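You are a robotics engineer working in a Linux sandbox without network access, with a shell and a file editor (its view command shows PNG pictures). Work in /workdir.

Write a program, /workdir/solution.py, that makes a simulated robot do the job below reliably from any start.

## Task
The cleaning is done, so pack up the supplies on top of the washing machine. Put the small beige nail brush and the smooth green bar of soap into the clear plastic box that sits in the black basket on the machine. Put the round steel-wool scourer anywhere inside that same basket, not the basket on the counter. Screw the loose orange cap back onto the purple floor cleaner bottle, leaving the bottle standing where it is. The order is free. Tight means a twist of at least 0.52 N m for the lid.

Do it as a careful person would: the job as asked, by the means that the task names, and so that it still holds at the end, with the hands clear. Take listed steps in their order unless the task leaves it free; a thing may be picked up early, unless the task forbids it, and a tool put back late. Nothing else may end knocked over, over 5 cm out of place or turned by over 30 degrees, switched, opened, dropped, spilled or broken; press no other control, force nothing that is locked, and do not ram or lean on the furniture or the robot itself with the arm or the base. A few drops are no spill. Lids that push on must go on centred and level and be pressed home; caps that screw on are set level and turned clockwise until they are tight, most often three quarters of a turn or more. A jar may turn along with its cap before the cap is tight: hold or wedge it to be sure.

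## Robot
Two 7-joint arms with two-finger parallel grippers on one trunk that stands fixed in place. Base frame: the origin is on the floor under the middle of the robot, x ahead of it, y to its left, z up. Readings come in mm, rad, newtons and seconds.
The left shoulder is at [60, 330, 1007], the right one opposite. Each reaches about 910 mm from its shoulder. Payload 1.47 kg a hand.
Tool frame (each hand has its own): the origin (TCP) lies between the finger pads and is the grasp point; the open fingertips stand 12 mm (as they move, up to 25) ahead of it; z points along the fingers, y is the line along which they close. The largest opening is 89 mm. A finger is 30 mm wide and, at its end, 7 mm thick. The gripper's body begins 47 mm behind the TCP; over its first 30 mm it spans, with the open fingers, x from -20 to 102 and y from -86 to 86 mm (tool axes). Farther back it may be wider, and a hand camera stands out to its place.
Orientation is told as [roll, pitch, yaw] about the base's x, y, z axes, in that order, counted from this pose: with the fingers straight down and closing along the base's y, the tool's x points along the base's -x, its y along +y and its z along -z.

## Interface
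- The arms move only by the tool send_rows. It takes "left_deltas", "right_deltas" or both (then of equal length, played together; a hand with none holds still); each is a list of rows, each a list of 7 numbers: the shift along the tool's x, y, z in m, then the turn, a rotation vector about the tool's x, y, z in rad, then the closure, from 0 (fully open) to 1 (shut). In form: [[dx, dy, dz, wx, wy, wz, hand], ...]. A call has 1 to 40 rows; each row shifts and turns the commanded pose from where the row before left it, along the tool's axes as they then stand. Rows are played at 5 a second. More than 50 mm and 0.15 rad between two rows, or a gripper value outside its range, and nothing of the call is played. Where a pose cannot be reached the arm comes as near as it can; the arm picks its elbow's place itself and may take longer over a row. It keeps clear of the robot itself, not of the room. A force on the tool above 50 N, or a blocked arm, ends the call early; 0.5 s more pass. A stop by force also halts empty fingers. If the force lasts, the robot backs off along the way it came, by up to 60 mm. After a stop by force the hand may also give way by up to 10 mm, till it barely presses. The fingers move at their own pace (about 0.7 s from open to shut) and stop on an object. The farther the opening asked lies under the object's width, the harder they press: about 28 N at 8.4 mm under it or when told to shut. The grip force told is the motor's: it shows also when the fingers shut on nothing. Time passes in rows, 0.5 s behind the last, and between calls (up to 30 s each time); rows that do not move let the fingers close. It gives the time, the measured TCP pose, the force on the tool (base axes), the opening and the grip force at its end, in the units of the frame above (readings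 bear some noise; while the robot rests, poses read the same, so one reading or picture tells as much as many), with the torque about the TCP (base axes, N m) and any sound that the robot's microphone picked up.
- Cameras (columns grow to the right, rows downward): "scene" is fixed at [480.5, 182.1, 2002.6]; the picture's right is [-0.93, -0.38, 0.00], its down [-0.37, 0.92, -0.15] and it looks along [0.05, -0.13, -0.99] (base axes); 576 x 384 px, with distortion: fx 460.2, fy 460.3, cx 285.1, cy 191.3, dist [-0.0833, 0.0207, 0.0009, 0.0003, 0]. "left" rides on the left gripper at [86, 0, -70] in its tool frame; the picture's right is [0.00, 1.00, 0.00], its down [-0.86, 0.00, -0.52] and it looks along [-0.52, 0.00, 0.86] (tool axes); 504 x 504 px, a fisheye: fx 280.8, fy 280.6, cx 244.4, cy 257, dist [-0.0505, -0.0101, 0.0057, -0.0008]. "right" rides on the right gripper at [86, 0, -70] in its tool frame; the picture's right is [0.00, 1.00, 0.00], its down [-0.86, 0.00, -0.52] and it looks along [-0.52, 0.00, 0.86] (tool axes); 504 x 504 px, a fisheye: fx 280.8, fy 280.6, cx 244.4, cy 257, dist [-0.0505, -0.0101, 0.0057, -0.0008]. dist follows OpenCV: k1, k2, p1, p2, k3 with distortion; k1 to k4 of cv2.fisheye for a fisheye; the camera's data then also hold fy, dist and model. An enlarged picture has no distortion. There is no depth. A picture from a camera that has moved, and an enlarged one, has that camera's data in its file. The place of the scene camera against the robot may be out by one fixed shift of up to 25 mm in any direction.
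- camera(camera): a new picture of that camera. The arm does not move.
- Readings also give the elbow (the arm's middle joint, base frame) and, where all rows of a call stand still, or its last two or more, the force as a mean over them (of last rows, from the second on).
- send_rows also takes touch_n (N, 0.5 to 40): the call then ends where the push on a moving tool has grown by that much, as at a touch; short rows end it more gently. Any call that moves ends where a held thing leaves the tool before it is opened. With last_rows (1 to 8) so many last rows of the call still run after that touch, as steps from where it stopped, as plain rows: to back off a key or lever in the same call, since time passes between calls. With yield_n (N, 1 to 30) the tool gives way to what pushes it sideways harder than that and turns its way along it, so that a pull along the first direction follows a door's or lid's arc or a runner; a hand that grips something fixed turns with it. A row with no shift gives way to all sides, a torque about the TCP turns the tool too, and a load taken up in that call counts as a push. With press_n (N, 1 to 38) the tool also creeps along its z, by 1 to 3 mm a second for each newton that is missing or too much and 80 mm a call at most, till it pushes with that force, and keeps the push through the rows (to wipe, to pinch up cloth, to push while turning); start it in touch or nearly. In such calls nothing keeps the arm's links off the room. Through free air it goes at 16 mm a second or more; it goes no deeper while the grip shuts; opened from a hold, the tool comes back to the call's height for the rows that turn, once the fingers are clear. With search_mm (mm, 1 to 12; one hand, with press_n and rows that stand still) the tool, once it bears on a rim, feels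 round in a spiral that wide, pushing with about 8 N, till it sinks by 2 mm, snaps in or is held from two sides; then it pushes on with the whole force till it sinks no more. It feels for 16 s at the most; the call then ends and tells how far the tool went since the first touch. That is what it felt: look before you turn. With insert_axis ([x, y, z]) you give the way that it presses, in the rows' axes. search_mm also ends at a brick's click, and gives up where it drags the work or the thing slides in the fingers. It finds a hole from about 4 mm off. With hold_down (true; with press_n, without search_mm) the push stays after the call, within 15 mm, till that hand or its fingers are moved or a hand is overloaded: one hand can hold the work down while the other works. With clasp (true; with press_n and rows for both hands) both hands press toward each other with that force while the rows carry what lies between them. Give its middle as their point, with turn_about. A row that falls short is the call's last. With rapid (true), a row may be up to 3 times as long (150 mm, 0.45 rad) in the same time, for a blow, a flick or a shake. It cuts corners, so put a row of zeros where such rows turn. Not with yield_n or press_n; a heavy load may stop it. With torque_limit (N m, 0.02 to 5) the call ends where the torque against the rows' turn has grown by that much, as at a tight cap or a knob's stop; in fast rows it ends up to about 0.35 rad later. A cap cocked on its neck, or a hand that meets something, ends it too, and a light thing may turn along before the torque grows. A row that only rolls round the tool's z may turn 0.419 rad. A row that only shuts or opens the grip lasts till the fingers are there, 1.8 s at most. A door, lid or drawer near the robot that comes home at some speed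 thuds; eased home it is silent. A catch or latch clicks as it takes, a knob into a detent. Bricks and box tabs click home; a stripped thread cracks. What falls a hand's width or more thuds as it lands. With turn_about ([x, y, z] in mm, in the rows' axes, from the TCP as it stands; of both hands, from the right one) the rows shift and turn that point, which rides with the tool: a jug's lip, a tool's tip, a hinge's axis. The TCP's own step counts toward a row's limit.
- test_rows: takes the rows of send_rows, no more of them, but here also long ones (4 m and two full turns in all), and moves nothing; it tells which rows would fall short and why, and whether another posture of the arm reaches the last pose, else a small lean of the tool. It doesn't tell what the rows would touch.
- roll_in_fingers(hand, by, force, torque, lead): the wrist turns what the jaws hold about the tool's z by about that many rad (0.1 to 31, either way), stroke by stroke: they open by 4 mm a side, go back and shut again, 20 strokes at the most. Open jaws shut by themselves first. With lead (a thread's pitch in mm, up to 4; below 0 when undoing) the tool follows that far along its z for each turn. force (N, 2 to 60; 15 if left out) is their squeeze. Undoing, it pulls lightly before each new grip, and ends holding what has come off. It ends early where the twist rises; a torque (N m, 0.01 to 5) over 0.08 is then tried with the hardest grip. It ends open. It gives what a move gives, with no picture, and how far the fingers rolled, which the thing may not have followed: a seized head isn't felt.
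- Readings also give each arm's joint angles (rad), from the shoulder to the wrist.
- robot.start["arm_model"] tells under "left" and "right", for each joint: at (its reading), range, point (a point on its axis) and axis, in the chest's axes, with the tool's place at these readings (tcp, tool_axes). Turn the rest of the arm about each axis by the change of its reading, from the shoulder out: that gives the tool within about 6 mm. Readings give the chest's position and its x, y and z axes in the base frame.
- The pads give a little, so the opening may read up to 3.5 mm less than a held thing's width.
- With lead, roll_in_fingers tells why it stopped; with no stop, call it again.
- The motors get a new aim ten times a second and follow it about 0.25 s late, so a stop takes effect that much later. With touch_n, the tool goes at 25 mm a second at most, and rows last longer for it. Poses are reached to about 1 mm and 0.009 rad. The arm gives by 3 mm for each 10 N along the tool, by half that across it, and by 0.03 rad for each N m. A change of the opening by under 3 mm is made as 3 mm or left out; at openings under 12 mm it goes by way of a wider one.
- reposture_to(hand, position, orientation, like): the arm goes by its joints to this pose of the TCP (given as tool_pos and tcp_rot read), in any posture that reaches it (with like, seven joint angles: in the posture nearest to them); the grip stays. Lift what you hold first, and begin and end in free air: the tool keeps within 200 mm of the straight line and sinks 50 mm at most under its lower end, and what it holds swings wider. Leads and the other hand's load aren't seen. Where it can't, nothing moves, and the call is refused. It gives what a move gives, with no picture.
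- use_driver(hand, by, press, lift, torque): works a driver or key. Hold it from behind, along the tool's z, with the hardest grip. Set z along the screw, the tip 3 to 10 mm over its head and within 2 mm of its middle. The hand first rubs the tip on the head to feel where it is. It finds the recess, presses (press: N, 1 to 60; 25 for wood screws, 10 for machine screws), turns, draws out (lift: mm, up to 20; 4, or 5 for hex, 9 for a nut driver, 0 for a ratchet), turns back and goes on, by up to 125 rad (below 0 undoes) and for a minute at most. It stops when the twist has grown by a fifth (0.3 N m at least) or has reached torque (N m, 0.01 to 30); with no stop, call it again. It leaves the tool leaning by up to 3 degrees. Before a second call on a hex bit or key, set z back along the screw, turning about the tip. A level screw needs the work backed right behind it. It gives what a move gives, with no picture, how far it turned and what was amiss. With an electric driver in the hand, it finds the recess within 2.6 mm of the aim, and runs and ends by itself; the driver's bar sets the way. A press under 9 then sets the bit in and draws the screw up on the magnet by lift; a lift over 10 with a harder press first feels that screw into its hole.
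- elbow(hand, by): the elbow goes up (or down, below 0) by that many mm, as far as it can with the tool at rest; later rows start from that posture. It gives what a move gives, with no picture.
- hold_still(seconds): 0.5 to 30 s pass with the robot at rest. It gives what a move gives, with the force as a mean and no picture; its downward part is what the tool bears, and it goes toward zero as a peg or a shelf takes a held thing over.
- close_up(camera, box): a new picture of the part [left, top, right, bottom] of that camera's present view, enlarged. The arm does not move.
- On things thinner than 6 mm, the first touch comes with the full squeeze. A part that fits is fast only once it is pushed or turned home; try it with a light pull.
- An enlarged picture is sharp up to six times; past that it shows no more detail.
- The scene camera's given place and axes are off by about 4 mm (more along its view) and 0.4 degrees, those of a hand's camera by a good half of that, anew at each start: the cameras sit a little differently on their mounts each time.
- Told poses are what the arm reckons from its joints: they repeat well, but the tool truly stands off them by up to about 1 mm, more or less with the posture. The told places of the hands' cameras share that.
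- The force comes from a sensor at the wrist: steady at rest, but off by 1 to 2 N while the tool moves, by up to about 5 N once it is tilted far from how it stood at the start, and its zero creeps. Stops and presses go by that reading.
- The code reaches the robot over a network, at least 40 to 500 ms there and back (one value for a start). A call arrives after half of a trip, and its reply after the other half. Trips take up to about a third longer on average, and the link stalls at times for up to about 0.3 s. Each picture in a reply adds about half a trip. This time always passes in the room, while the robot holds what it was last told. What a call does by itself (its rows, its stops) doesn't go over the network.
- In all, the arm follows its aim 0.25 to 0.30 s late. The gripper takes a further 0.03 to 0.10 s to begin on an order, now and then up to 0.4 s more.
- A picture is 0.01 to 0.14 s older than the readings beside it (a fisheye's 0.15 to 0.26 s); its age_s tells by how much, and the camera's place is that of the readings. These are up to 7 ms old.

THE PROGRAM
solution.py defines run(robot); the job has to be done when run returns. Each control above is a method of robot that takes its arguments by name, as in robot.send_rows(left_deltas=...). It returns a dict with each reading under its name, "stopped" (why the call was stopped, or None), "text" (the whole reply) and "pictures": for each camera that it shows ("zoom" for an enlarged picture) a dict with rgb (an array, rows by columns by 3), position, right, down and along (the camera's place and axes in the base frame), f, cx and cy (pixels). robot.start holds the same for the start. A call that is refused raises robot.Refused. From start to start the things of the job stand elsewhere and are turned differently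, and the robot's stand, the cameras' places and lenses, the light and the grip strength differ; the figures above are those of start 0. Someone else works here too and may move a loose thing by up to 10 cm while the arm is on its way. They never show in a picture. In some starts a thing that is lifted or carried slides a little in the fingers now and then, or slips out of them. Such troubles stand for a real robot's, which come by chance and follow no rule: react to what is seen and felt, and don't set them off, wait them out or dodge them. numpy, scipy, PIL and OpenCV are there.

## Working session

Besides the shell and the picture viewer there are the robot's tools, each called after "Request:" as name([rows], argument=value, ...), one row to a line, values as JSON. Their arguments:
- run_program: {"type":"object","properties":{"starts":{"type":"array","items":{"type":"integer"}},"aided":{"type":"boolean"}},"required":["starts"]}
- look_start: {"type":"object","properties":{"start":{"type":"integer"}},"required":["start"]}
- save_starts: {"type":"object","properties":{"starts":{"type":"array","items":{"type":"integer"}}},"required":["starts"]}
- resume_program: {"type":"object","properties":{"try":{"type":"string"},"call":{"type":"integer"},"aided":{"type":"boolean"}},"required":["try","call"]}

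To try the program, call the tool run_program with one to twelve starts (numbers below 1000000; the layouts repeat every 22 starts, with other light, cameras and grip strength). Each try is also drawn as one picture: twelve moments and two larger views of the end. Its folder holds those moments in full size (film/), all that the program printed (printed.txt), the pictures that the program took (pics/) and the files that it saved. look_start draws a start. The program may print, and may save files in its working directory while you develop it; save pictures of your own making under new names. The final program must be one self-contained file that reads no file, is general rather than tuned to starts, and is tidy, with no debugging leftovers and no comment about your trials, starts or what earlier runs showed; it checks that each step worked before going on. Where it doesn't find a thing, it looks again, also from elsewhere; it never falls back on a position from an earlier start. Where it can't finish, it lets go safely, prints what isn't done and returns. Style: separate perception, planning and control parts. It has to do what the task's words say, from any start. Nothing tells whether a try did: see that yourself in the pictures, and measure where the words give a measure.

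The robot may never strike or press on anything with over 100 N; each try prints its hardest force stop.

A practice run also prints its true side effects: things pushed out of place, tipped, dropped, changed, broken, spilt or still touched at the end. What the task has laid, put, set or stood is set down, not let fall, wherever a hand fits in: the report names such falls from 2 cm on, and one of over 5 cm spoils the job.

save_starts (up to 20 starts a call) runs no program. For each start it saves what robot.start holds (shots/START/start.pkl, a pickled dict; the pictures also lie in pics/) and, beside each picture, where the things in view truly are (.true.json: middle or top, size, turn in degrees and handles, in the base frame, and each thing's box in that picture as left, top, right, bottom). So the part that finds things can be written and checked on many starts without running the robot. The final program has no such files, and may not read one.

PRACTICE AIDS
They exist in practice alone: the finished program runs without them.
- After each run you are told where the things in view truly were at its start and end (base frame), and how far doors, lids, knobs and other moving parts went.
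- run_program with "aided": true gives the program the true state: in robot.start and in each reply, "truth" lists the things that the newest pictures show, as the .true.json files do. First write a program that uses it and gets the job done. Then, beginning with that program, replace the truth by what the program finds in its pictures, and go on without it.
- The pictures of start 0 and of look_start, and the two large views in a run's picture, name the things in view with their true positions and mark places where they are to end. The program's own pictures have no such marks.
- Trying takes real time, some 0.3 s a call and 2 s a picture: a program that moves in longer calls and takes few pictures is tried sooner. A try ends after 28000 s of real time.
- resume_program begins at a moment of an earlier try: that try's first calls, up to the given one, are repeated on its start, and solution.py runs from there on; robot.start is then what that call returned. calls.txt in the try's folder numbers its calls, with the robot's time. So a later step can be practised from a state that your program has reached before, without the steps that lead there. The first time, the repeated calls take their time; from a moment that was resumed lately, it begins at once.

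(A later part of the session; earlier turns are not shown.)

```bash
cd /workdir && cat build.sh && wc -l src/*.py dev/*.py && cat src/a_head.py src/b_things.py src/c_geometry.py
```

```text
#!/bin/bash
# build.sh [dev file ...]: solution.py from src (plus dev additions)
cd /workdir; cat src/*.py "$@" > solution.py; python3 -m py_compile solution.py && wc -l solution.py
    24 src/a_head.py
    47 src/b_things.py
   109 src/c_geometry.py
   166 src/d1_view.py
   247 src/d2_find.py
   151 src/d3_eyes.py
   148 src/e1_kinematics.py
   223 src/e2_world.py
   235 src/e3_carry.py
    93 src/e4_bottle.py
    98 src/f1_control.py
   253 src/f2_skills.py
   149 src/z_run.py
    38 dev/aid.py
    17 dev/an.py
    33 dev/base.py
    33 dev/c1.py
    24 dev/c2.py
    16 dev/c3.py
    40 dev/cam.py
    11 dev/d1.py
    14 dev/d10.py
    19 dev/d11.py
    27 dev/d12.py
    10 dev/d13.py
    12 dev/d14.py
     9 dev/d15.py
    22 dev/d16.py
     9 dev/d2.py
    28 dev/d3.py
     8 dev/d4.py
    20 dev/d5.py
    15 dev/d6.py
    17 dev/d7.py
    17 dev/d8.py
    39 dev/d9.py
     5 dev/data.py
    64 dev/fake.py
    36 dev/kin.py
    22 dev/lib.py
    78 dev/log.py
    10 dev/mont.py
    54 dev/p1.py
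    82 dev/p2.py
   114 dev/p3.py
    19 dev/pics.py
    12 dev/sc_data.py
    16 dev/t1.py
    15 dev/t2.py
    20 dev/t3.py
    35 dev/t4.py
    19 dev/t5.py
    10 dev/t6.py
    23 dev/t7.py
    13 dev/t8.py
    27 dev/t9.py
    14 dev/view.py
  3109 total
"""Pack up the cleaning supplies on the washing machine and cap the floor cleaner.

Parts: what is known of the things, geometry, perception, planning, control, and the job itself.
Lengths are in mm, angles in rad, forces in N, and everything is in the robot's base frame.
"""
import itertools
from dataclasses import dataclass, field, replace

import cv2
import numpy as np
from scipy import ndimage
from scipy.spatial.transform import Rotation

HANDS = ("left", "right")
OTHER = {"left": "right", "right": "left"}
CAMERAS = ("scene", *HANDS)


class Trouble(Exception):
    """A step did not go as planned."""


class Refusal(Trouble):
    """The robot would not make a move."""


# ======================================================================================
# What the things are like
# ======================================================================================

TOP_Z = 850.0                          # height of the machine's top
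MACHINE_HALF = (280.0, 297.0)          # half its depth (front to back) and half its width
BACK_GAP, SIDE_GAP = 45.0, 170.0       # room between it and the walls behind it and to its left
COUNTER_GAP, COUNTER_Z = 90.0, 1130.0  # room to its right, and the height of the clutter there
LID_HANDLE = (-152.0, 0.0, 40.0, 105.0, 9.0)   # middle (u, v), half sizes and height of the lid's raised handle

BOX_FLOOR_Z, BOX_RIM_Z = 858.0, 920.0
BOX_FLOOR_HALF, BOX_RIM_HALF, BOX_CORNER = (84.5, 49.5), (94.5, 59.5), 20.0
BASKET_FLOOR_Z, BASKET_RIM_Z = 855.0, 996.0
BASKET_FLOOR_HALF, BASKET_RIM_HALF, BASKET_CORNER = (138.0, 102.0), (156.0, 120.0), 58.0
BASKET_HANDLE_REACH = 191.0
BOX_OFFSET = 24.0                      # the cloth leaves the box this far off the basket's middle
CLOTH_HALF_LENGTH, CLOTH_BULGE = 120.0, 8.0

NECK_Z = 1098.0
MOUTH_HEIGHT, MOUTH_RADIUS = 234.5, 16.5
# height above the machine, half-width and half-thickness of the bottle
BOTTLE_PROFILE = np.array([(0, 46.2, 27.7), (8, 47.7, 28), (80, 50, 29), (120, 50.6, 29.7), (145, 50, 30.5), (165, 47, 29.2),
                           (185, 38.8, 26), (205, 27.5, 21.3), (222, 16.5, 16.5), (MOUTH_HEIGHT, 16, 16)])


@dataclass(frozen=True)
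class Shape:
    """A small thing as it lies: a slab with rounded corners."""
    length: float
    width: float
    height: float
    corner: float
    grip_height: float     # where the pads are to press on it
    tip_height: float      # how far over its underside the fingertips stay
    profile: tuple = ()    # heights on its coloured part, each with how far the side is set in there

    @property
    def round(self):
        return self.length == self.width


SHAPES = {"soap": Shape(87, 56.6, 30, 22.5, 15, 6, ((0, 10), (2, 5), (7, 1.5), (15, 0), (23, 1.5), (28, 5), (30, 10))),
          "brush": Shape(95, 36, 34, 12, 22, 11, ((18, 1), (20, 0), (31, 0), (34, 3))),
          "cap": Shape(38.8, 38.8, 24, 19.4, 14, 6, ((0, 0), (22, 0), (23.4, 0.6), (24, 2))),
          "scourer": Shape(74, 74, 35, 37, 17, 7)}


# ======================================================================================
# Geometry
# ======================================================================================

X, Y, Z = np.eye(3)
FINGERS_DOWN = np.diag([-1.0, 1.0, -1.0])


def turn(axis, angle):
    """Rotation matrices about one unit axis, for an angle or an array of angles."""
    k = np.cross(np.eye(3), axis)
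    angle = np.asarray(angle, float)[..., None, None]
    return np.eye(3) + np.sin(angle) * k + (1 - np.cos(angle)) * (k @ k)


def tool_axes(yaw, pitch=0.0, roll=0.0):
    """Tool orientation over a thing whose length lies along yaw: pitched about the closing line, then rolled."""
    return turn(Z, yaw) @ turn(X, roll) @ turn(Y, pitch) @ FINGERS_DOWN


def roll_pitch_yaw(axes):
    """A tool orientation as the robot tells it."""
    spin = axes @ FINGERS_DOWN
    yaw = np.arctan2(spin[1, 0], spin[0, 0])
    rest = turn(Z, -yaw) @ spin
    return [float(np.arctan2(-rest[1, 2], rest[1, 1])), float(np.arctan2(-rest[2, 0], rest[0, 0])), float(yaw)]


def rotation_between(start, end):
    """Rotation vector(s), in base axes, that take one orientation to another."""
    return Rotation.from_matrix(end @ np.swapaxes(start, -1, -2)).as_rotvec()


def wrap(angle, period=2 * np.pi):
    return (angle + period / 2) % period - period / 2


def unit(vector):
    return vector / np.linalg.norm(vector, axis=-1, keepdims=True)


def outline_distance(u, v, half_u, half_v, corner):
    """Signed distance from a rounded rectangle's outline; below zero inside."""
    du, dv = np.abs(u) - half_u + corner, np.abs(v) - half_v + corner
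    return np.hypot(np.maximum(du, 0), np.maximum(dv, 0)) + np.minimum(np.maximum(du, dv), 0) - corner


def outline(half_u, half_v, corner, spacing):
    """Evenly spaced points on a rounded rectangle, and its outward normals there."""
    angles = np.concatenate([np.linspace(k, k + 1, 12) for k in range(4)]) * np.pi / 2
    signs = np.repeat([(1, 1), (-1, 1), (-1, -1), (1, -1)], 12, axis=0)
    normals = np.stack([np.cos(angles), np.sin(angles)], 1)
    dense = np.hstack([signs * (half_u - corner, half_v - corner) + corner * normals, normals])
    dense = np.vstack([dense, dense[:1]])
    along = np.r_[0, np.cumsum(np.linalg.norm(np.diff(dense[:, :2], axis=0), axis=1) + 1e-9)]
    at = np.linspace(0, along[-1], int(np.ceil(along[-1] / spacing)), endpoint=False)
    even = np.stack([np.interp(at, along, column) for column in dense.T], 1)
    return even[:, :2], unit(even[:, 2:])


@dataclass(frozen=True)
class Place:
    """Where something stands, seen from above, and the height of what it stands on."""
    x: float
    y: float
    yaw: float = 0.0
    z: float = TOP_Z

    @property
    def xy(self):
        return np.array([self.x, self.y])

    def local(self, points):
        """Coordinates of points along and across this place's direction."""
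        dx, dy = points[..., 0] - self.x, points[..., 1] - self.y
        c, s = np.cos(self.yaw), np.sin(self.yaw)
        return c * dx + s * dy, c * dy - s * dx

    def point(self, u, v, z):
        """Base-frame point(s) at u along and v across this place's direction, at height z."""
        c, s = np.cos(self.yaw), np.sin(self.yaw)
        return np.stack(np.broadcast_arrays(self.x + c * u - s * v, self.y + s * u + c * v, z), -1).astype(float)

    def shifted(self, u, v, yaw=0.0, z=None):
        x, y, _ = self.point(u, v, 0.0)
        return Place(float(x), float(y), self.yaw + yaw, self.z if z is None else z)


def place_of(position, axes, z):
    """The place of something whose length lies along the first of its axes."""
    return Place(float(position[0]), float(position[1]), float(np.arctan2(axes[1, 0], axes[0, 0])), z)


def apart(one, other):
    """How far two places are apart, seen from above."""
    return float(np.linalg.norm(one.xy - other.xy))


def twist(old, new):
    """The least turn from one place to another for something that looks the same from both ends."""
    return float(wrap(new.yaw - old.yaw, np.pi))


def moved_with(pose, old, new):
    """A pose (position, axes) that has gone along with something from its old place to its new one."""
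    spin = turn(Z, twist(old, new))
    return new.point(0, 0, 0) + spin @ (pose[0] - old.point(0, 0, 0)), spin @ pose[1]
```

```bash
cd /workdir && cat src/d1_view.py src/d2_find.py
```

```text
# ======================================================================================
# Perception: pictures, top views and contours
# ======================================================================================

class View:
    """One picture with its camera. Colour is told as tone, redness and blueness, all of them logarithms."""

    def __init__(self, picture, shift=(0.0, 0.0, 0.0), tint=(0.0, 0.0)):
        self.axes = Rotation.from_matrix(np.array([picture["right"], picture["down"], picture["along"]], float)).as_matrix()
        self.eye = np.array(picture["position"], float) + shift @ self.axes
        self.focal = np.array([picture["f"], picture.get("fy", picture["f"])], float)
        self.middle = np.array([picture["cx"], picture["cy"]], float)
        self.model, self.dist = picture.get("model"), picture.get("dist")
        rgb = np.asarray(picture["rgb"], np.float32) + 4
        self.size = np.array(rgb.shape[1::-1])
        self.tone = np.log(rgb.mean(2))
        logs = np.log(cv2.GaussianBlur(rgb, (0, 0), 0.8))
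        self.redness = logs[..., 0] - logs[..., 1] - np.float32(tint[0])
        self.blueness = logs[..., 2] - logs[..., 1] - np.float32(tint[1])
        self.colour = np.dstack([0.5 * self.tone, 2 * self.redness, 0.6 * self.blueness])

    def project(self, points):
        """Pixel (column, row) of base-frame points."""
        local = (points - self.eye) @ self.axes.T
        flat = local[..., :2] / np.maximum(local[..., 2:], 1e-3)
        radius = np.linalg.norm(flat, axis=-1, keepdims=True) + 1e-9
        if self.model == "fisheye":
            angle = np.arctan(radius)
            flat = flat / radius * angle * np.polyval([*self.dist[::-1], 1], angle ** 2)
        elif self.model:
            k1, k2, p1, p2, k3 = self.dist
            squared = np.minimum(radius, 1.2) ** 2
            flat = flat * (np.polyval([k3, k2, k1, 1], squared) + 2 * flat @ [[p2], [p1]]) + squared * (p2, p1)
        return flat * self.focal + self.middle

    def margin(self, points):
        """How far inside the picture points lie, in pixels."""
        pixels = self.project(points)
        inside = np.minimum(pixels, self.size - 1 - pixels).min(-1)
        if self.model == "fisheye":
            inside = np.minimum(inside, 0.56 * self.size[0] - np.linalg.norm(pixels - self.middle, axis=-1))
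        return inside

    def scale(self, point):
        """Pixels for each mm at a point."""
        across = np.cross(unit(point - self.eye), self.axes[:2])
        return float(np.linalg.norm(self.project(point + across) - self.project(point), axis=1).mean())


def sample(image, pixels):
    """An image's values at pixels (rows, columns, 2)."""
    pixels = np.clip(pixels, -10, 5000).astype(np.float32)
    return cv2.remap(image, pixels[..., 0], pixels[..., 1], cv2.INTER_LINEAR, borderMode=cv2.BORDER_REPLICATE)


class TopView:
    """A square of the level plane at height z round a place, as a picture shows it, in cells."""

    def __init__(self, view, place, half, z, cell):
        self.view, self.place, self.cell = view, place, cell
        self.u, self.v = grid(half, cell)
        self.points = place.point(self.u, self.v, z)
        self.pixels, self.seen = view.project(self.points), view.margin(self.points) > 0

    def of(self, image):
        blur = 0.4 * self.cell * self.view.scale(self.points[len(self.u) // 2, len(self.u) // 2])
        return sample(cv2.GaussianBlur(image, (0, 0), min(blur, 8)) if blur > 0.6 else image, self.pixels)

    def smooth(self, values, width):
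        return cv2.GaussianBlur(values, (0, 0), width / self.cell)

    def match(self, values, pattern):
        """How well a pattern fits the values with its middle at each cell."""
        return cv2.filter2D(np.float32(values * self.seen), -1, np.float32(pattern), borderType=cv2.BORDER_CONSTANT)

    def scan(self, layers, patterns, half, yaws):
        """The best fit at each cell of patterns(u, v), one for each layer, turned by any of the yaws; and that yaw."""
        u, v = grid(half, self.cell)
        turned = (patterns(*Place(0, 0, yaw).local(np.stack([u, v], -1))) for yaw in yaws)
        scores = np.array([sum(map(self.match, layers, pattern)) for pattern in turned])
        return scores.max(0), np.asarray(yaws)[scores.argmax(0)]

    def peaks(self, score, yaw, spacing, count=1):
        """The best cells as (score, place), each at least so far from the others."""
        score, yaw, found = score.copy(), np.broadcast_to(yaw, score.shape), []
        while len(found) < count and score.max() > 0:
            at = np.unravel_index(score.argmax(), score.shape)
            distance = np.hypot(self.u - self.u[at], self.v - self.v[at])
            weight = np.maximum(score - 0.9 * score[at], 0) * (distance < 3 * self.cell)
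            u, v = (np.average(axis, weights=weight) for axis in (self.u, self.v))
            found.append((float(score[at]), self.place.shifted(u, v, yaw[at])))
            score[distance < spacing] = 0
        return found


def grid(half, cell):
    steps = np.arange(-(half // cell), half // cell + 1) * cell
    return np.meshgrid(steps, steps, indexing="ij")


def band(distance, start, end):
    """Weights that add up to one over the cells whose distance lies between start and end."""
    weights = np.clip(np.minimum(distance - start, end - distance) / 3 + 0.5, 0, 1)
    return weights / weights.sum()


def ramp(values, zero, one):
    return np.clip((values - zero) / (one - zero), 0, 1)


def contour_marks(view, image, model, values, spread, reach, line):
    """Where an image has an edge (or a bright line) near the outline of a convex model.

    For spots all round the outline: how each moves outward with the model's values, how far out
    the edge lies, both in mm, and how clear it is, from 0 to 1.
    """
    nudges = 0.01 * np.vstack([np.zeros(len(spread)), np.diag(spread)])
    points = np.array([model(values + nudge) for nudge in nudges])
    middle = points[0].mean(0)
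    frame = np.linalg.svd([middle - view.eye])[2]
    local = (points[0] - view.eye) @ frame.T
    flat = 1000 * local[:, 1:] / local[:, :1]
    hull = cv2.convexHull(np.float32(flat), returnPoints=False)[:, 0]
    hull = np.r_[hull, hull[0]]
    along = np.r_[0, np.cumsum(np.linalg.norm(np.diff(flat[hull], axis=0), axis=1))]
    side, share = np.divmod(np.interp(np.linspace(0, along[-1], 100, endpoint=False), along, np.arange(len(hull))), 1)
    starts, ends = points[:, hull[side.astype(int)]], points[:, hull[side.astype(int) + 1]]
    spots = starts + share[:, None] * (ends - starts)
    normals = unit(np.cross(ends[0] - starts[0], spots[0] - view.eye))
    normals *= np.sign(((spots[0] - middle) * normals).sum(1, keepdims=True))
    motion = ((spots[1:] - spots[0]) * normals).sum(2).T / (0.01 * spread)

    pixel = 1 / view.scale(middle)
    step = max(reach / 16, 0.35 * pixel)
    width, count = max(round(max(0.2 * reach, 1.3 * pixel) / step), 2), max(int(reach / step), 4)
    offsets = step * np.arange(-count - 2 * width, count + 2 * width + 1)
    profile = sample(image, view.project(spots[0, :, None] + offsets[:, None] * normals[:, None]))
    profile = ndimage.gaussian_filter1d(profile, width / 2.5, axis=1)
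    if line:
        strength = profile[:, 2 * width:-2 * width] - np.maximum(profile[:, :-4 * width], profile[:, 4 * width:])
    else:
        strength = profile[:, width:-3 * width] - profile[:, 3 * width:-width]
        strength = np.linalg.norm(strength, axis=2) if strength.ndim == 3 else strength
    offsets = offsets[2 * width:-2 * width]
    best = (strength * (1 - 0.4 * (offsets / offsets[-1]) ** 2)).argmax(1)
    peak = strength[np.arange(len(best)), best]
    summit = np.maximum(strength - 0.7 * peak[:, None], 1e-6) * (np.abs(offsets - offsets[best, None]) < 2 * width * step)
    return motion, summit @ offsets / summit.sum(1), ramp(peak, 0.08, 0.4) * (view.margin(spots[0]) > 2), np.full(len(best), pixel)


def fit_contour(sights, model, guess, spread, reaches=(12, 6, 3, 2), line=False):
    """Fit a convex model's values to (view, image) pairs; also gives the share of its outline that is borne out."""
    guess, spread = np.array(guess, float), np.array(spread, float)
    values = guess.copy()
    for reach in reaches:
        marks = [contour_marks(view, image, model, values, spread, reach, line) for view, image in sights]
        motion, offset, clarity, pixel = map(np.concatenate, zip(*marks))
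        tolerance, change = 0.35 * reach + 0.5 * pixel, np.zeros(len(values))
        for looseness in (3, 2, 1.5, 1, 1):
            support = clarity / (1 + ((offset - motion @ change) / (looseness * tolerance)) ** 2) ** 2
            weighted = motion.T * support / (1 + pixel ** 2) / 4
            change = np.linalg.solve(weighted @ motion + np.diag(spread ** -2.0), weighted @ offset + (guess - values) / spread ** 2)
        values += change
    return values, float(support.mean())


# ======================================================================================
# Perception: finding the machine and what stands on it
# ======================================================================================

# The fields of the machine's top in the order that they cover each other: from u to u, from v to v, tone and blueness.
TOP_FIELDS = ((-277, 280, -287, 308, 0.9, -0.4), (-179, 223, -222, 237, -0.7, -0.1), (118, 223, -222, 237, -0.5, 0.7),
              (223, 280, -222, 237, 0.6, 0.1), (-262, -180, -220, 222, 0.6, 0.1), (-179, -99, -205, 225, 0.1, 0.2),
              (-227, -192, -95, 52, -0.9, 0.1), (-179, -105, -95, 110, 1.2, 0.0), (-147, -115, -85, 100, -1.0, 0.4))


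def locate_machine(view, near, reach, yaws, cell):
    """The best fit of the fields of the machine's top within reach of a place: (score, place)."""
    top = TopView(view, near, reach + 400, TOP_Z + 2, cell)

    def detail(values):
        return np.clip(top.smooth(values, 0.8 * cell) - top.smooth(values, 6 * cell), -0.5, 0.5)

    def patterns(u, v):
        painted = np.zeros((2, *u.shape), np.float32)
        for u0, u1, v0, v1, *colour in TOP_FIELDS:
            cover = ramp(np.minimum(u - u0, u1 - u), -cell / 2, cell / 2) * ramp(np.minimum(v - v0, v1 - v), -cell / 2, cell / 2)
            painted += cover * (np.reshape(colour, (2, 1, 1)) - painted)
        details = np.array([detail(layer) for layer in painted])
        return details / (details ** 2).sum()

    score, yaw = top.scan([detail(top.of(view.tone)), detail(top.of(view.blueness))], patterns, 440, yaws)
    return top.peaks(score * (np.hypot(top.u, top.v) < reach), yaw, reach)[0]


def colour_cast(view, machine):
    """The redness and blueness that a camera shows for the white handle of the machine's lid."""
    bar = machine.point(*np.meshgrid(np.arange(-173, -155, 4), np.arange(-80, 100, 6)), TOP_Z + 7)
    tone, redness, blueness = (sample(layer, view.project(bar)) for layer in (view.tone, view.redness, view.blueness))
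    bright = tone >= np.percentile(tone, 65)
    return np.array([np.median(redness[bright]), np.median(blueness[bright])])


def likeness(view, name):
    """How much each pixel has the colour of a thing, from 0 to 1."""
    red, blue = view.redness, view.blueness
    if name == "soap":
        return ramp(np.minimum(-red, 0.05 - blue), 0.0, 0.25)
    if name == "bottle":
        return ramp(np.minimum(1.4 * red, blue), 0.05, 0.4)
    bright = ramp(view.tone - np.log(0.5 * np.exp(np.percentile(view.tone, 90)) + 60), -1.5, -0.9)
    if name == "cap":
        return ramp(np.minimum(2.2 * red, -blue), 0.35, 0.8) * bright
    return ramp(red + 0.3 * blue, -0.02, 0.11) * ramp(blue, -0.03, -0.2) * ramp(blue, -0.95, -0.7) * bright


def speckle(top):
    """How strongly the tone varies round each cell, and that variation's doubled direction as a complex number."""
    tone = top.of(top.view.tone)
    du, dv = np.gradient(tone - top.smooth(tone, 3 * top.cell))
    total, straight, slanted = (top.smooth(part, 2.2 * top.cell) for part in (du * du + dv * dv, du * du - dv * dv, 2 * du * dv))
    return total, straight + 1j * slanted


def grey_speckle(view):
    """How much each pixel looks like steel wool from afar: grey, not black, and speckled rather than striped."""
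    du, dv = np.gradient(cv2.GaussianBlur(view.tone, (0, 0), 0.7))
    total, straight, slanted = (cv2.GaussianBlur(part, (0, 0), 1.5) for part in (du * du + dv * dv, du * du - dv * dv, 2 * du * dv))
    speckled = ramp(np.sqrt(np.maximum(total - np.hypot(straight, slanted), 0)), 0.005, 0.03)
    tinted = np.hypot(cv2.GaussianBlur(view.redness, (0, 0), 1), 0.5 * cv2.GaussianBlur(view.blueness, (0, 0), 1))
    level = view.tone - np.percentile(view.tone, 90)
    return speckled * ramp(tinted, 0.14, 0.06) * ramp(cv2.GaussianBlur(level, (0, 0), 1.5), -2.0, -1.4)


def fit_scourer(view, guess, reach):
    """The middle from which the scourer's wires run out to all sides: (share of its ring that shows them, place)."""
    top = TopView(view, guess, reach + 40, guess.z + 29, max(0.5, 0.9 / view.scale(guess.point(0, 0, guess.z))))
    total, direction = speckle(top)
    direction /= total + 0.03 ** 2
    u, v = grid(38, top.cell)
    angle = np.arctan2(v, u)
    sectors = []
    for middle in np.arange(6) * np.pi / 3:
        weights = band(np.hypot(u, v), 12, 33) * (np.abs(wrap(angle - middle)) < np.pi / 6) * 6
        sectors.append(-top.match(direction.real, weights * np.cos(2 * angle)) - top.match(direction.imag, weights * np.sin(2 * angle)))
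    score = np.sort(sectors, 0)[:4].mean(0) * (np.hypot(top.u, top.v) < reach)
    return (top.peaks(score, 0.0, reach) or [(0.0, guess)])[0]


def skin(name):
    """Points on the coloured part of a thing, from the middle of its underside."""
    shape = SHAPES[name]
    rim, normals = outline(shape.length / 2, shape.width / 2, shape.corner, 3.0)
    return np.vstack([np.column_stack([rim - inset * normals, np.full(len(rim), height)]) for height, inset in shape.profile])


def bottle_skin(place):
    """Points on the bottle; its body is a little squarer than an ellipse."""
    angle = np.linspace(0, 2 * np.pi, 48, endpoint=False)
    height, half_u, half_v = BOTTLE_PROFILE.T[..., None]
    power = np.where(half_u > half_v, 0.8, 1.0)
    u, v = (half * np.sign(wave) * np.abs(wave) ** power for half, wave in ((half_u, np.cos(angle)), (half_v, np.sin(angle))))
    return place.point(u, v, place.z + height).reshape(-1, 3)


def past_bottle(view, bottle):
    """Which pixels the bottle, with its orange label, does not cover."""
    mask = np.ones(view.tone.shape, np.float32)
    if bottle is not None:
        points = bottle_skin(bottle)
        points = points[view.margin(points) > -60]
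        if len(points):
            cv2.fillConvexPoly(mask, cv2.convexHull(np.int32(view.project(points))), 0)
    return mask


def spot_thing(view, world, name, near, reach, count=1):
    """Where on the machine a picture has a thing's colour and shape, or the scourer's speckle: (score, place), best first."""
    shape = SHAPES[name]
    top = TopView(view, near, reach + 70, near.z + 0.7 * shape.height, 3.0)
    image = (grey_speckle(view) if name == "scourer" else likeness(view, name)) * past_bottle(view, world.bottle)

    def patterns(u, v):
        distance = outline_distance(u, v, shape.length / 2, shape.width / 2, shape.corner)
        return [band(distance, -99, -3) - 0.7 * band(distance, 6, 18)]

    score, yaw = top.scan([top.of(image)], patterns, 66, [0.0] if shape.round else np.arange(18) * np.pi / 18)
    inside = (world.top_gap(top.points * (1, 1, 0)) < 0) & (np.hypot(top.u, top.v) < reach)
    return top.peaks(score * inside, yaw, 55.0, count)


def fit_solid(view, name, model, guess, spread):
    """Fit a thing's pose by its colour, then by the sharpest edges: (share of its outline that has the colour's edge, values)."""
    values, share = fit_contour([(view, likeness(view, name))], model, guess, spread, (14, 7, 3))
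    return share, fit_contour([(view, view.colour)], model, values, spread, (2, 1.3))[0]


def fit_thing(view, name, guess):
    """Where a thing lies, near a guess: (share, place)."""
    points = skin(name)
    share, (x, y, _, yaw, *_) = fit_solid(
        view, name, lambda p: points @ (turn(Z, p[3]) @ turn(Y, p[4]) @ turn(X, p[5])).T + p[:3],
        (guess.x, guess.y, guess.z, guess.yaw, 0, 0), (15, 15, 3, 0.3, 0.06, 0.03))
    return share, Place(x, y, guess.yaw if SHAPES[name].round else yaw, guess.z)


def fit_held(view, grip, position, axes):
    """How a thing sits in the fingers of a tool at this pose: (share, grip)."""
    points = skin(grip.name)

    def slid(p):
        return replace(grip, foot=turn(Y, p[3]) @ grip.foot + p[:3], axes=turn(Y, p[3]) @ grip.axes)

    def model(p):
        return position + (slid(p).foot + points @ slid(p).axes.T) @ axes.T

    starts = [(0, 0, 0, 0), (0, 0, 0, 0.2), (0, 0, 0, -0.2), (0, 0, 0, 0.4), (0, 0, 0, -0.4), (14, 0, 0, 0), (-14, 0, 0, 0), (0, 0, 12, 0)]
    fits = [fit_solid(view, grip.name, model, start, (8, 3, 5, 0.06)) for start in starts]
    share, values = max(fits, key=lambda fit: fit[0] - 0.25 * abs(fit[1][3]) - 0.003 * np.linalg.norm(fit[1][:3]))
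    return share, slid(values)


def bright_lines(top):
    tone = top.of(top.view.tone)
    return ramp(tone - cv2.morphologyEx(tone, cv2.MORPH_OPEN, np.ones((5, 5))), 0.1, 0.7)


def darkness(top):
    """How dark it is round each cell, from 0 to 1, against the bright parts of the picture."""
    return ramp(top.smooth(top.of(top.view.tone), 7) - np.percentile(top.view.tone, 90), -0.8, -1.3)


def spot_box(view, near, reach, yaws, count):
    """Where a picture has a bright line on black that is shaped like the clear box's rim, best first."""
    top = TopView(view, near, reach + 130, BOX_RIM_Z, 3.0)

    def patterns(u, v):
        distance = outline_distance(u, v, *BOX_RIM_HALF, BOX_CORNER)
        return [band(distance, -4, 4) - band(np.abs(distance), 9, 20)]

    score, yaw = top.scan([bright_lines(top) * darkness(top)], patterns, 130, yaws)
    return [place for _, place in top.peaks(score * (np.hypot(top.u, top.v) < reach), yaw, 40, count)]


def fit_box(view, guess):
    """Where the box stands, near a guess: (share of its rim that shows as a bright line with black round it, place)."""
    rim, normals = outline(*BOX_RIM_HALF, BOX_CORNER, 4.0)
    (x, y, yaw, z), _ = fit_contour([(view, view.tone)], lambda p: Place(*p[:3]).point(*rim.T, p[3]),
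                                    (guess.x, guess.y, guess.yaw, BOX_RIM_Z), (15, 15, 0.2, 1.5), (14, 8, 5, 5), line=True)
    box = Place(x, y, yaw)
    across = box.point(*(rim + np.arange(-12, 25, 1.5)[:, None, None] * normals).transpose(2, 0, 1), z)
    tone = sample(view.tone, view.project(across))
    inner, line, outer = tone[:4].mean(0), tone[6:11].max(0), np.log(np.exp(tone[13:]).mean(0))
    shown = ramp(line - np.maximum(inner, outer), 0.1, 0.35) * ramp(outer - np.percentile(view.tone, 90), -1.1, -1.5)
    return float(np.mean(shown * (view.margin(across[8]) > 2))), box


def locate_basket(view, box):
    """The basket round the box, from above: dark up to its rim, with the striped cloth across one long side."""
    top = TopView(view, box, 290, BASKET_RIM_Z, 3.0)
    plain = cv2.medianBlur(top.of(view.tone), 5)
    edges = np.clip(plain - top.smooth(plain, 9), -0.2, 0.2) * 5
    cream = ramp(top.of(view.blueness), -0.05, -0.2) * ramp(top.of(view.redness), 0.12, 0.04)

    def patterns(u, v):
        distance = outline_distance(u, v, *BASKET_RIM_HALF, BASKET_CORNER) - 4
        cloth = (np.abs(u) < CLOTH_HALF_LENGTH - 15) & (v > 0)
        return [(band(distance, 0, 10) - band(distance, -10, 0)) * ~cloth, 8 * band(distance, -16, 4) * cloth]

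    found = []
    for side in (0, np.pi):
        score, yaw = top.scan([edges, bright_lines(top) * cream], patterns, 220, side + np.radians(np.arange(-12, 13, 4)))
        usual = box.shifted(0, 0, side).shifted(0, BOX_OFFSET)
        off = np.hypot(*usual.local(top.points))
        score = 1 + score - np.minimum(off / 50, 0.4) - 2 * np.abs(yaw - side)
        found += [(fit, usual if apart(place, usual) < 20 else place) for fit, place in top.peaks(score * (off < 60), yaw, 60)]
    return max(found, key=lambda peak: peak[0])[1]


def fit_bottle(views, guess, yaws=(0.0,), reaches=(12, 6, 4)):
    """Where the bottle stands, near a guess: (share, place)."""
    sights = [(view, likeness(view, "bottle")) for view in views]

    def model(p):
        points = bottle_skin(Place(*p[:3]))
        return points + np.outer(points[:, 2] - TOP_Z - 130, (p[3], p[4], 0))

    fits = [fit_contour(sights, model, (guess.x, guess.y, guess.yaw + yaw, 0, 0), (25, 25, 0.6, 0.015, 0.015), reaches) for yaw in yaws]
    values, share = max(fits, key=lambda fit: fit[1])
    return share, Place(*values[:3])


def locate_bottle(views, near, reach):
    """The place where all views show purple from the bottle's foot up to its neck: (share, place)."""
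    score = 0
    for view in views:
        purple = likeness(view, "bottle")
        for height, radius in ((8, 30), (160, 30), (222, 20)):
            top = TopView(view, near, reach + 40, TOP_Z + height, 5.0)
            score = score + top.match(top.of(purple), band(np.hypot(*grid(40, 5.0)), -9, radius))
    found = top.peaks(score * (np.hypot(top.u, top.v) < reach), 0.0, reach)
    return fit_bottle(views, found[0][1], np.arange(4) * np.pi / 4, (30, 20, 12, 6, 4)) if found else (0.0, near)


def fit_mouth(view, bottle):
    """The middle of the bottle's open mouth: (share of its rim that is seen, point)."""
    rim = outline(MOUTH_RADIUS, MOUTH_RADIUS, MOUTH_RADIUS, 1.5)[0] @ np.eye(2, 3)
    fits = [fit_contour([(view, view.colour)], lambda p: rim + p, bottle.point(u, v, bottle.z + MOUTH_HEIGHT), (8, 8, 2), (5, 3, 2, 1.3))
            for u, v in ((0, 0), (5, 0), (-5, 0), (0, 5), (0, -5))]
    middle, share = max(fits, key=lambda fit: fit[1])
    return share, middle
```

```bash
cd /workdir && cat src/d3_eyes.py
```

```text
# ======================================================================================
# Perception: keeping track of the scene
# ======================================================================================

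class Camera:
    """One camera with its latest whole view, and what has been learnt of its shift (in its own axes) and its tint."""

    def __init__(self, body, name):
        self.body, self.name = body, name
        self.shift, self.tint = np.zeros(3), np.zeros(2)
        self.view = View(body.readings["pictures"][name])

    def look(self):
        self.view = View(self.body.call("camera", camera=self.name)["pictures"][self.name], self.shift, self.tint)

    def close_up(self, point, radius):
        """An enlarged view of a ball round a point, or the whole view if the point is not well inside it."""
        if self.view.margin(point) < 12:
            return self.view
        middle, half = self.view.project(point), max(radius * self.view.scale(point), 32)
        box = np.clip([middle - half, middle + half], 0, self.view.size - 1).astype(int).ravel().tolist()
        return View(self.body.call("close_up", camera=self.name, box=box)["pictures"]["zoom"], self.shift, self.tint)

    def surer(self, known, seen):
        """The place to keep: the distant scene camera overrules what is known only where something has clearly moved."""
        unmoved = known is not None and apart(known, seen) < 14 and abs(twist(known, seen)) < 0.25
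        return known if self.name == "scene" and unmoved else seen


class Eyes:
    """Looks with the robot's cameras and keeps the world up to date."""

    def __init__(self, body):
        self.body = body
        self.cameras = {name: Camera(body, name) for name in CAMERAS}
        self.world = World(self.calibrate())

    def calibrate(self):
        """Find the machine, and by it each camera's tint and the scene camera's shift against the robot."""
        for camera in self.cameras.values():
            score, rough = locate_machine(camera.view, Place(550, 0), 550, np.radians(np.arange(-90, 91, 4)), 10.0)
            if score > 0.25:
                break
        else:
            raise Trouble("the washing machine is not to be seen")
        rough = locate_machine(camera.view, rough, 50, np.radians(np.arange(-3, 3.5, 0.5)), 4.0)[1]
        fits = {name: locate_machine(camera.view, rough, 50, [0.0], 4.0) for name, camera in self.cameras.items()}
        for name, camera in self.cameras.items():
            camera.tint = colour_cast(camera.view, fits[name][1])
        trust = [1e-4 if name == "scene" else max(score - 0.15, 0) for name, (score, _) in fits.items()]
        middle = np.average([place.xy for _, place in fits.values()], 0, trust)
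        scene = self.cameras["scene"]
        scene.shift = scene.view.axes[:, :2] @ (middle - fits["scene"][1].xy)
        return Place(*middle, rough.yaw)

    def nearest_cameras(self):
        middle = self.world.machine.point(0, 0, TOP_Z)
        return [*sorted(HANDS, key=lambda hand: np.linalg.norm(self.body.pose(hand)[0] - middle)), "scene"]

    def missing(self, names, cameras=None):
        """Look with the cameras in turn for all that is named; gives what none of them shows."""
        for camera in map(self.cameras.get, cameras or self.nearest_cameras()):
            if names:
                camera.look()
                names = [name for name in names if not self.find(camera, name)]
        return names

    def find(self, camera, name):
        if name == "box":
            return self.find_box(camera)
        return self.find_bottle(camera) if name == "bottle" else self.find_thing(camera, name)

    def find_box(self, camera):
        world, known = self.world, self.world.box
        searches = [(known, 130, np.arange(-32, 33, 4))] if known else []
        for near, reach, yaws in searches + [(world.machine, 330, np.arange(0, 180, 4))]:
            score, guess = locate_box(camera.view, near, reach, np.radians(yaws))
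            share, box = fit_box(camera.view, guess)
            if score > 0.15 and share > 0.36:
                if known:
                    world.move_box(camera.surer(known, box))
                else:
                    world.box, world.basket = box, locate_basket(camera.view, box)
                return True
        return False

    def find_bottle(self, camera):
        world, known = self.world, self.world.bottle
        fits = [fit_bottle([camera.view], known)] if known else []
        share, guess = max(fits + [locate_bottle([camera.view], world.machine, 400)], key=lambda fit: fit[0])
        if share > 0.2:
            share, guess = fit_bottle([camera.close_up(guess.point(0, 0, TOP_Z + 130), 150)], guess, (0.0, 0.3, -0.3))
        if share > 0.35:
            world.bottle = camera.surer(known, guess)
        return share > 0.35 or (share > 0.25 and known is not None and apart(known, guess) < 15)

    def check_bottle(self):
        """Measure the bottle with both hands' cameras, which see it from two sides."""
        if not self.missing(["bottle"]):
            for hand in HANDS:
                self.cameras[hand].look()
            share, bottle = fit_bottle([self.cameras[hand].view for hand in HANDS], self.world.bottle, (0.0, 0.2, -0.2))
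            if share > 0.28:
                self.world.bottle = bottle
                return
        raise Trouble("the bottle is no longer there")

    def find_thing(self, camera, name):
        world, known, shape = self.world, self.world.things.get(name), SHAPES[name]
        count, least_score, least_share = (6, 0.0, 0.18) if name == "scourer" else (2, 0.35, 0.5)
        for near, reach in ([(known, 130)] if known else []) + [(world.machine, 400)]:
            guesses = [place for score, place in spot_thing(camera.view, world, name, near, reach, count) if score > least_score]
            for guess in [known] * (name == "scourer" and near is known) + guesses:
                guess = guess if guess is known else replace(guess, z=world.support_z(guess.xy))
                view = camera.close_up(guess.point(0, 0, guess.z + shape.height / 2), shape.length / 2 + 32)
                share, place = fit_scourer(view, guess, 30) if name == "scourer" else fit_thing(view, name, guess)
                if share > least_share:
                    world.things[name] = camera.surer(known, place)
                    return True
        return False

    def check_grip(self, hand, grip):
        """How a thing now sits in the fingers, by the hand's latest view; as they centre it, it shows that camera's shift too."""
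        if grip.name == "scourer":
            return grip
        camera, (position, axes) = self.cameras[hand], self.body.pose(hand)
        view = camera.close_up(position + axes @ grip.middle, 40) if grip.name == "cap" else camera.view
        share, seen = fit_held(view, grip, position, axes)
        if share < 0.3:
            return grip
        aside = np.clip(camera.shift[0] - seen.foot[1], -5, 5) - camera.shift[0]
        camera.shift[0] += aside
        camera.view.eye += aside * camera.view.axes[0]
        return replace(seen, foot=seen.foot * (1, 0, 1))

    def mouth(self, hand):
        """The middle of the bottle's open mouth, by the hand's latest view."""
        bottle = self.world.bottle
        share, middle = fit_mouth(self.cameras[hand].close_up(bottle.point(0, 0, TOP_Z + MOUTH_HEIGHT), 40), bottle)
        if share < 0.5:
            raise Trouble("the bottle's mouth is not to be seen")
        return middle

    def cap_on_neck(self, name):
        """Where a camera shows the cap on the bottle's neck, or None."""
        camera, neck = self.cameras[name], replace(self.world.bottle, z=NECK_Z - CAP_SINK)
        camera.look()
        share, place = fit_thing(camera.close_up(neck.point(0, 0, neck.z + 12), 45), "cap", neck)
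        return place if share > 0.45 and apart(place, neck) < 15 else None
```

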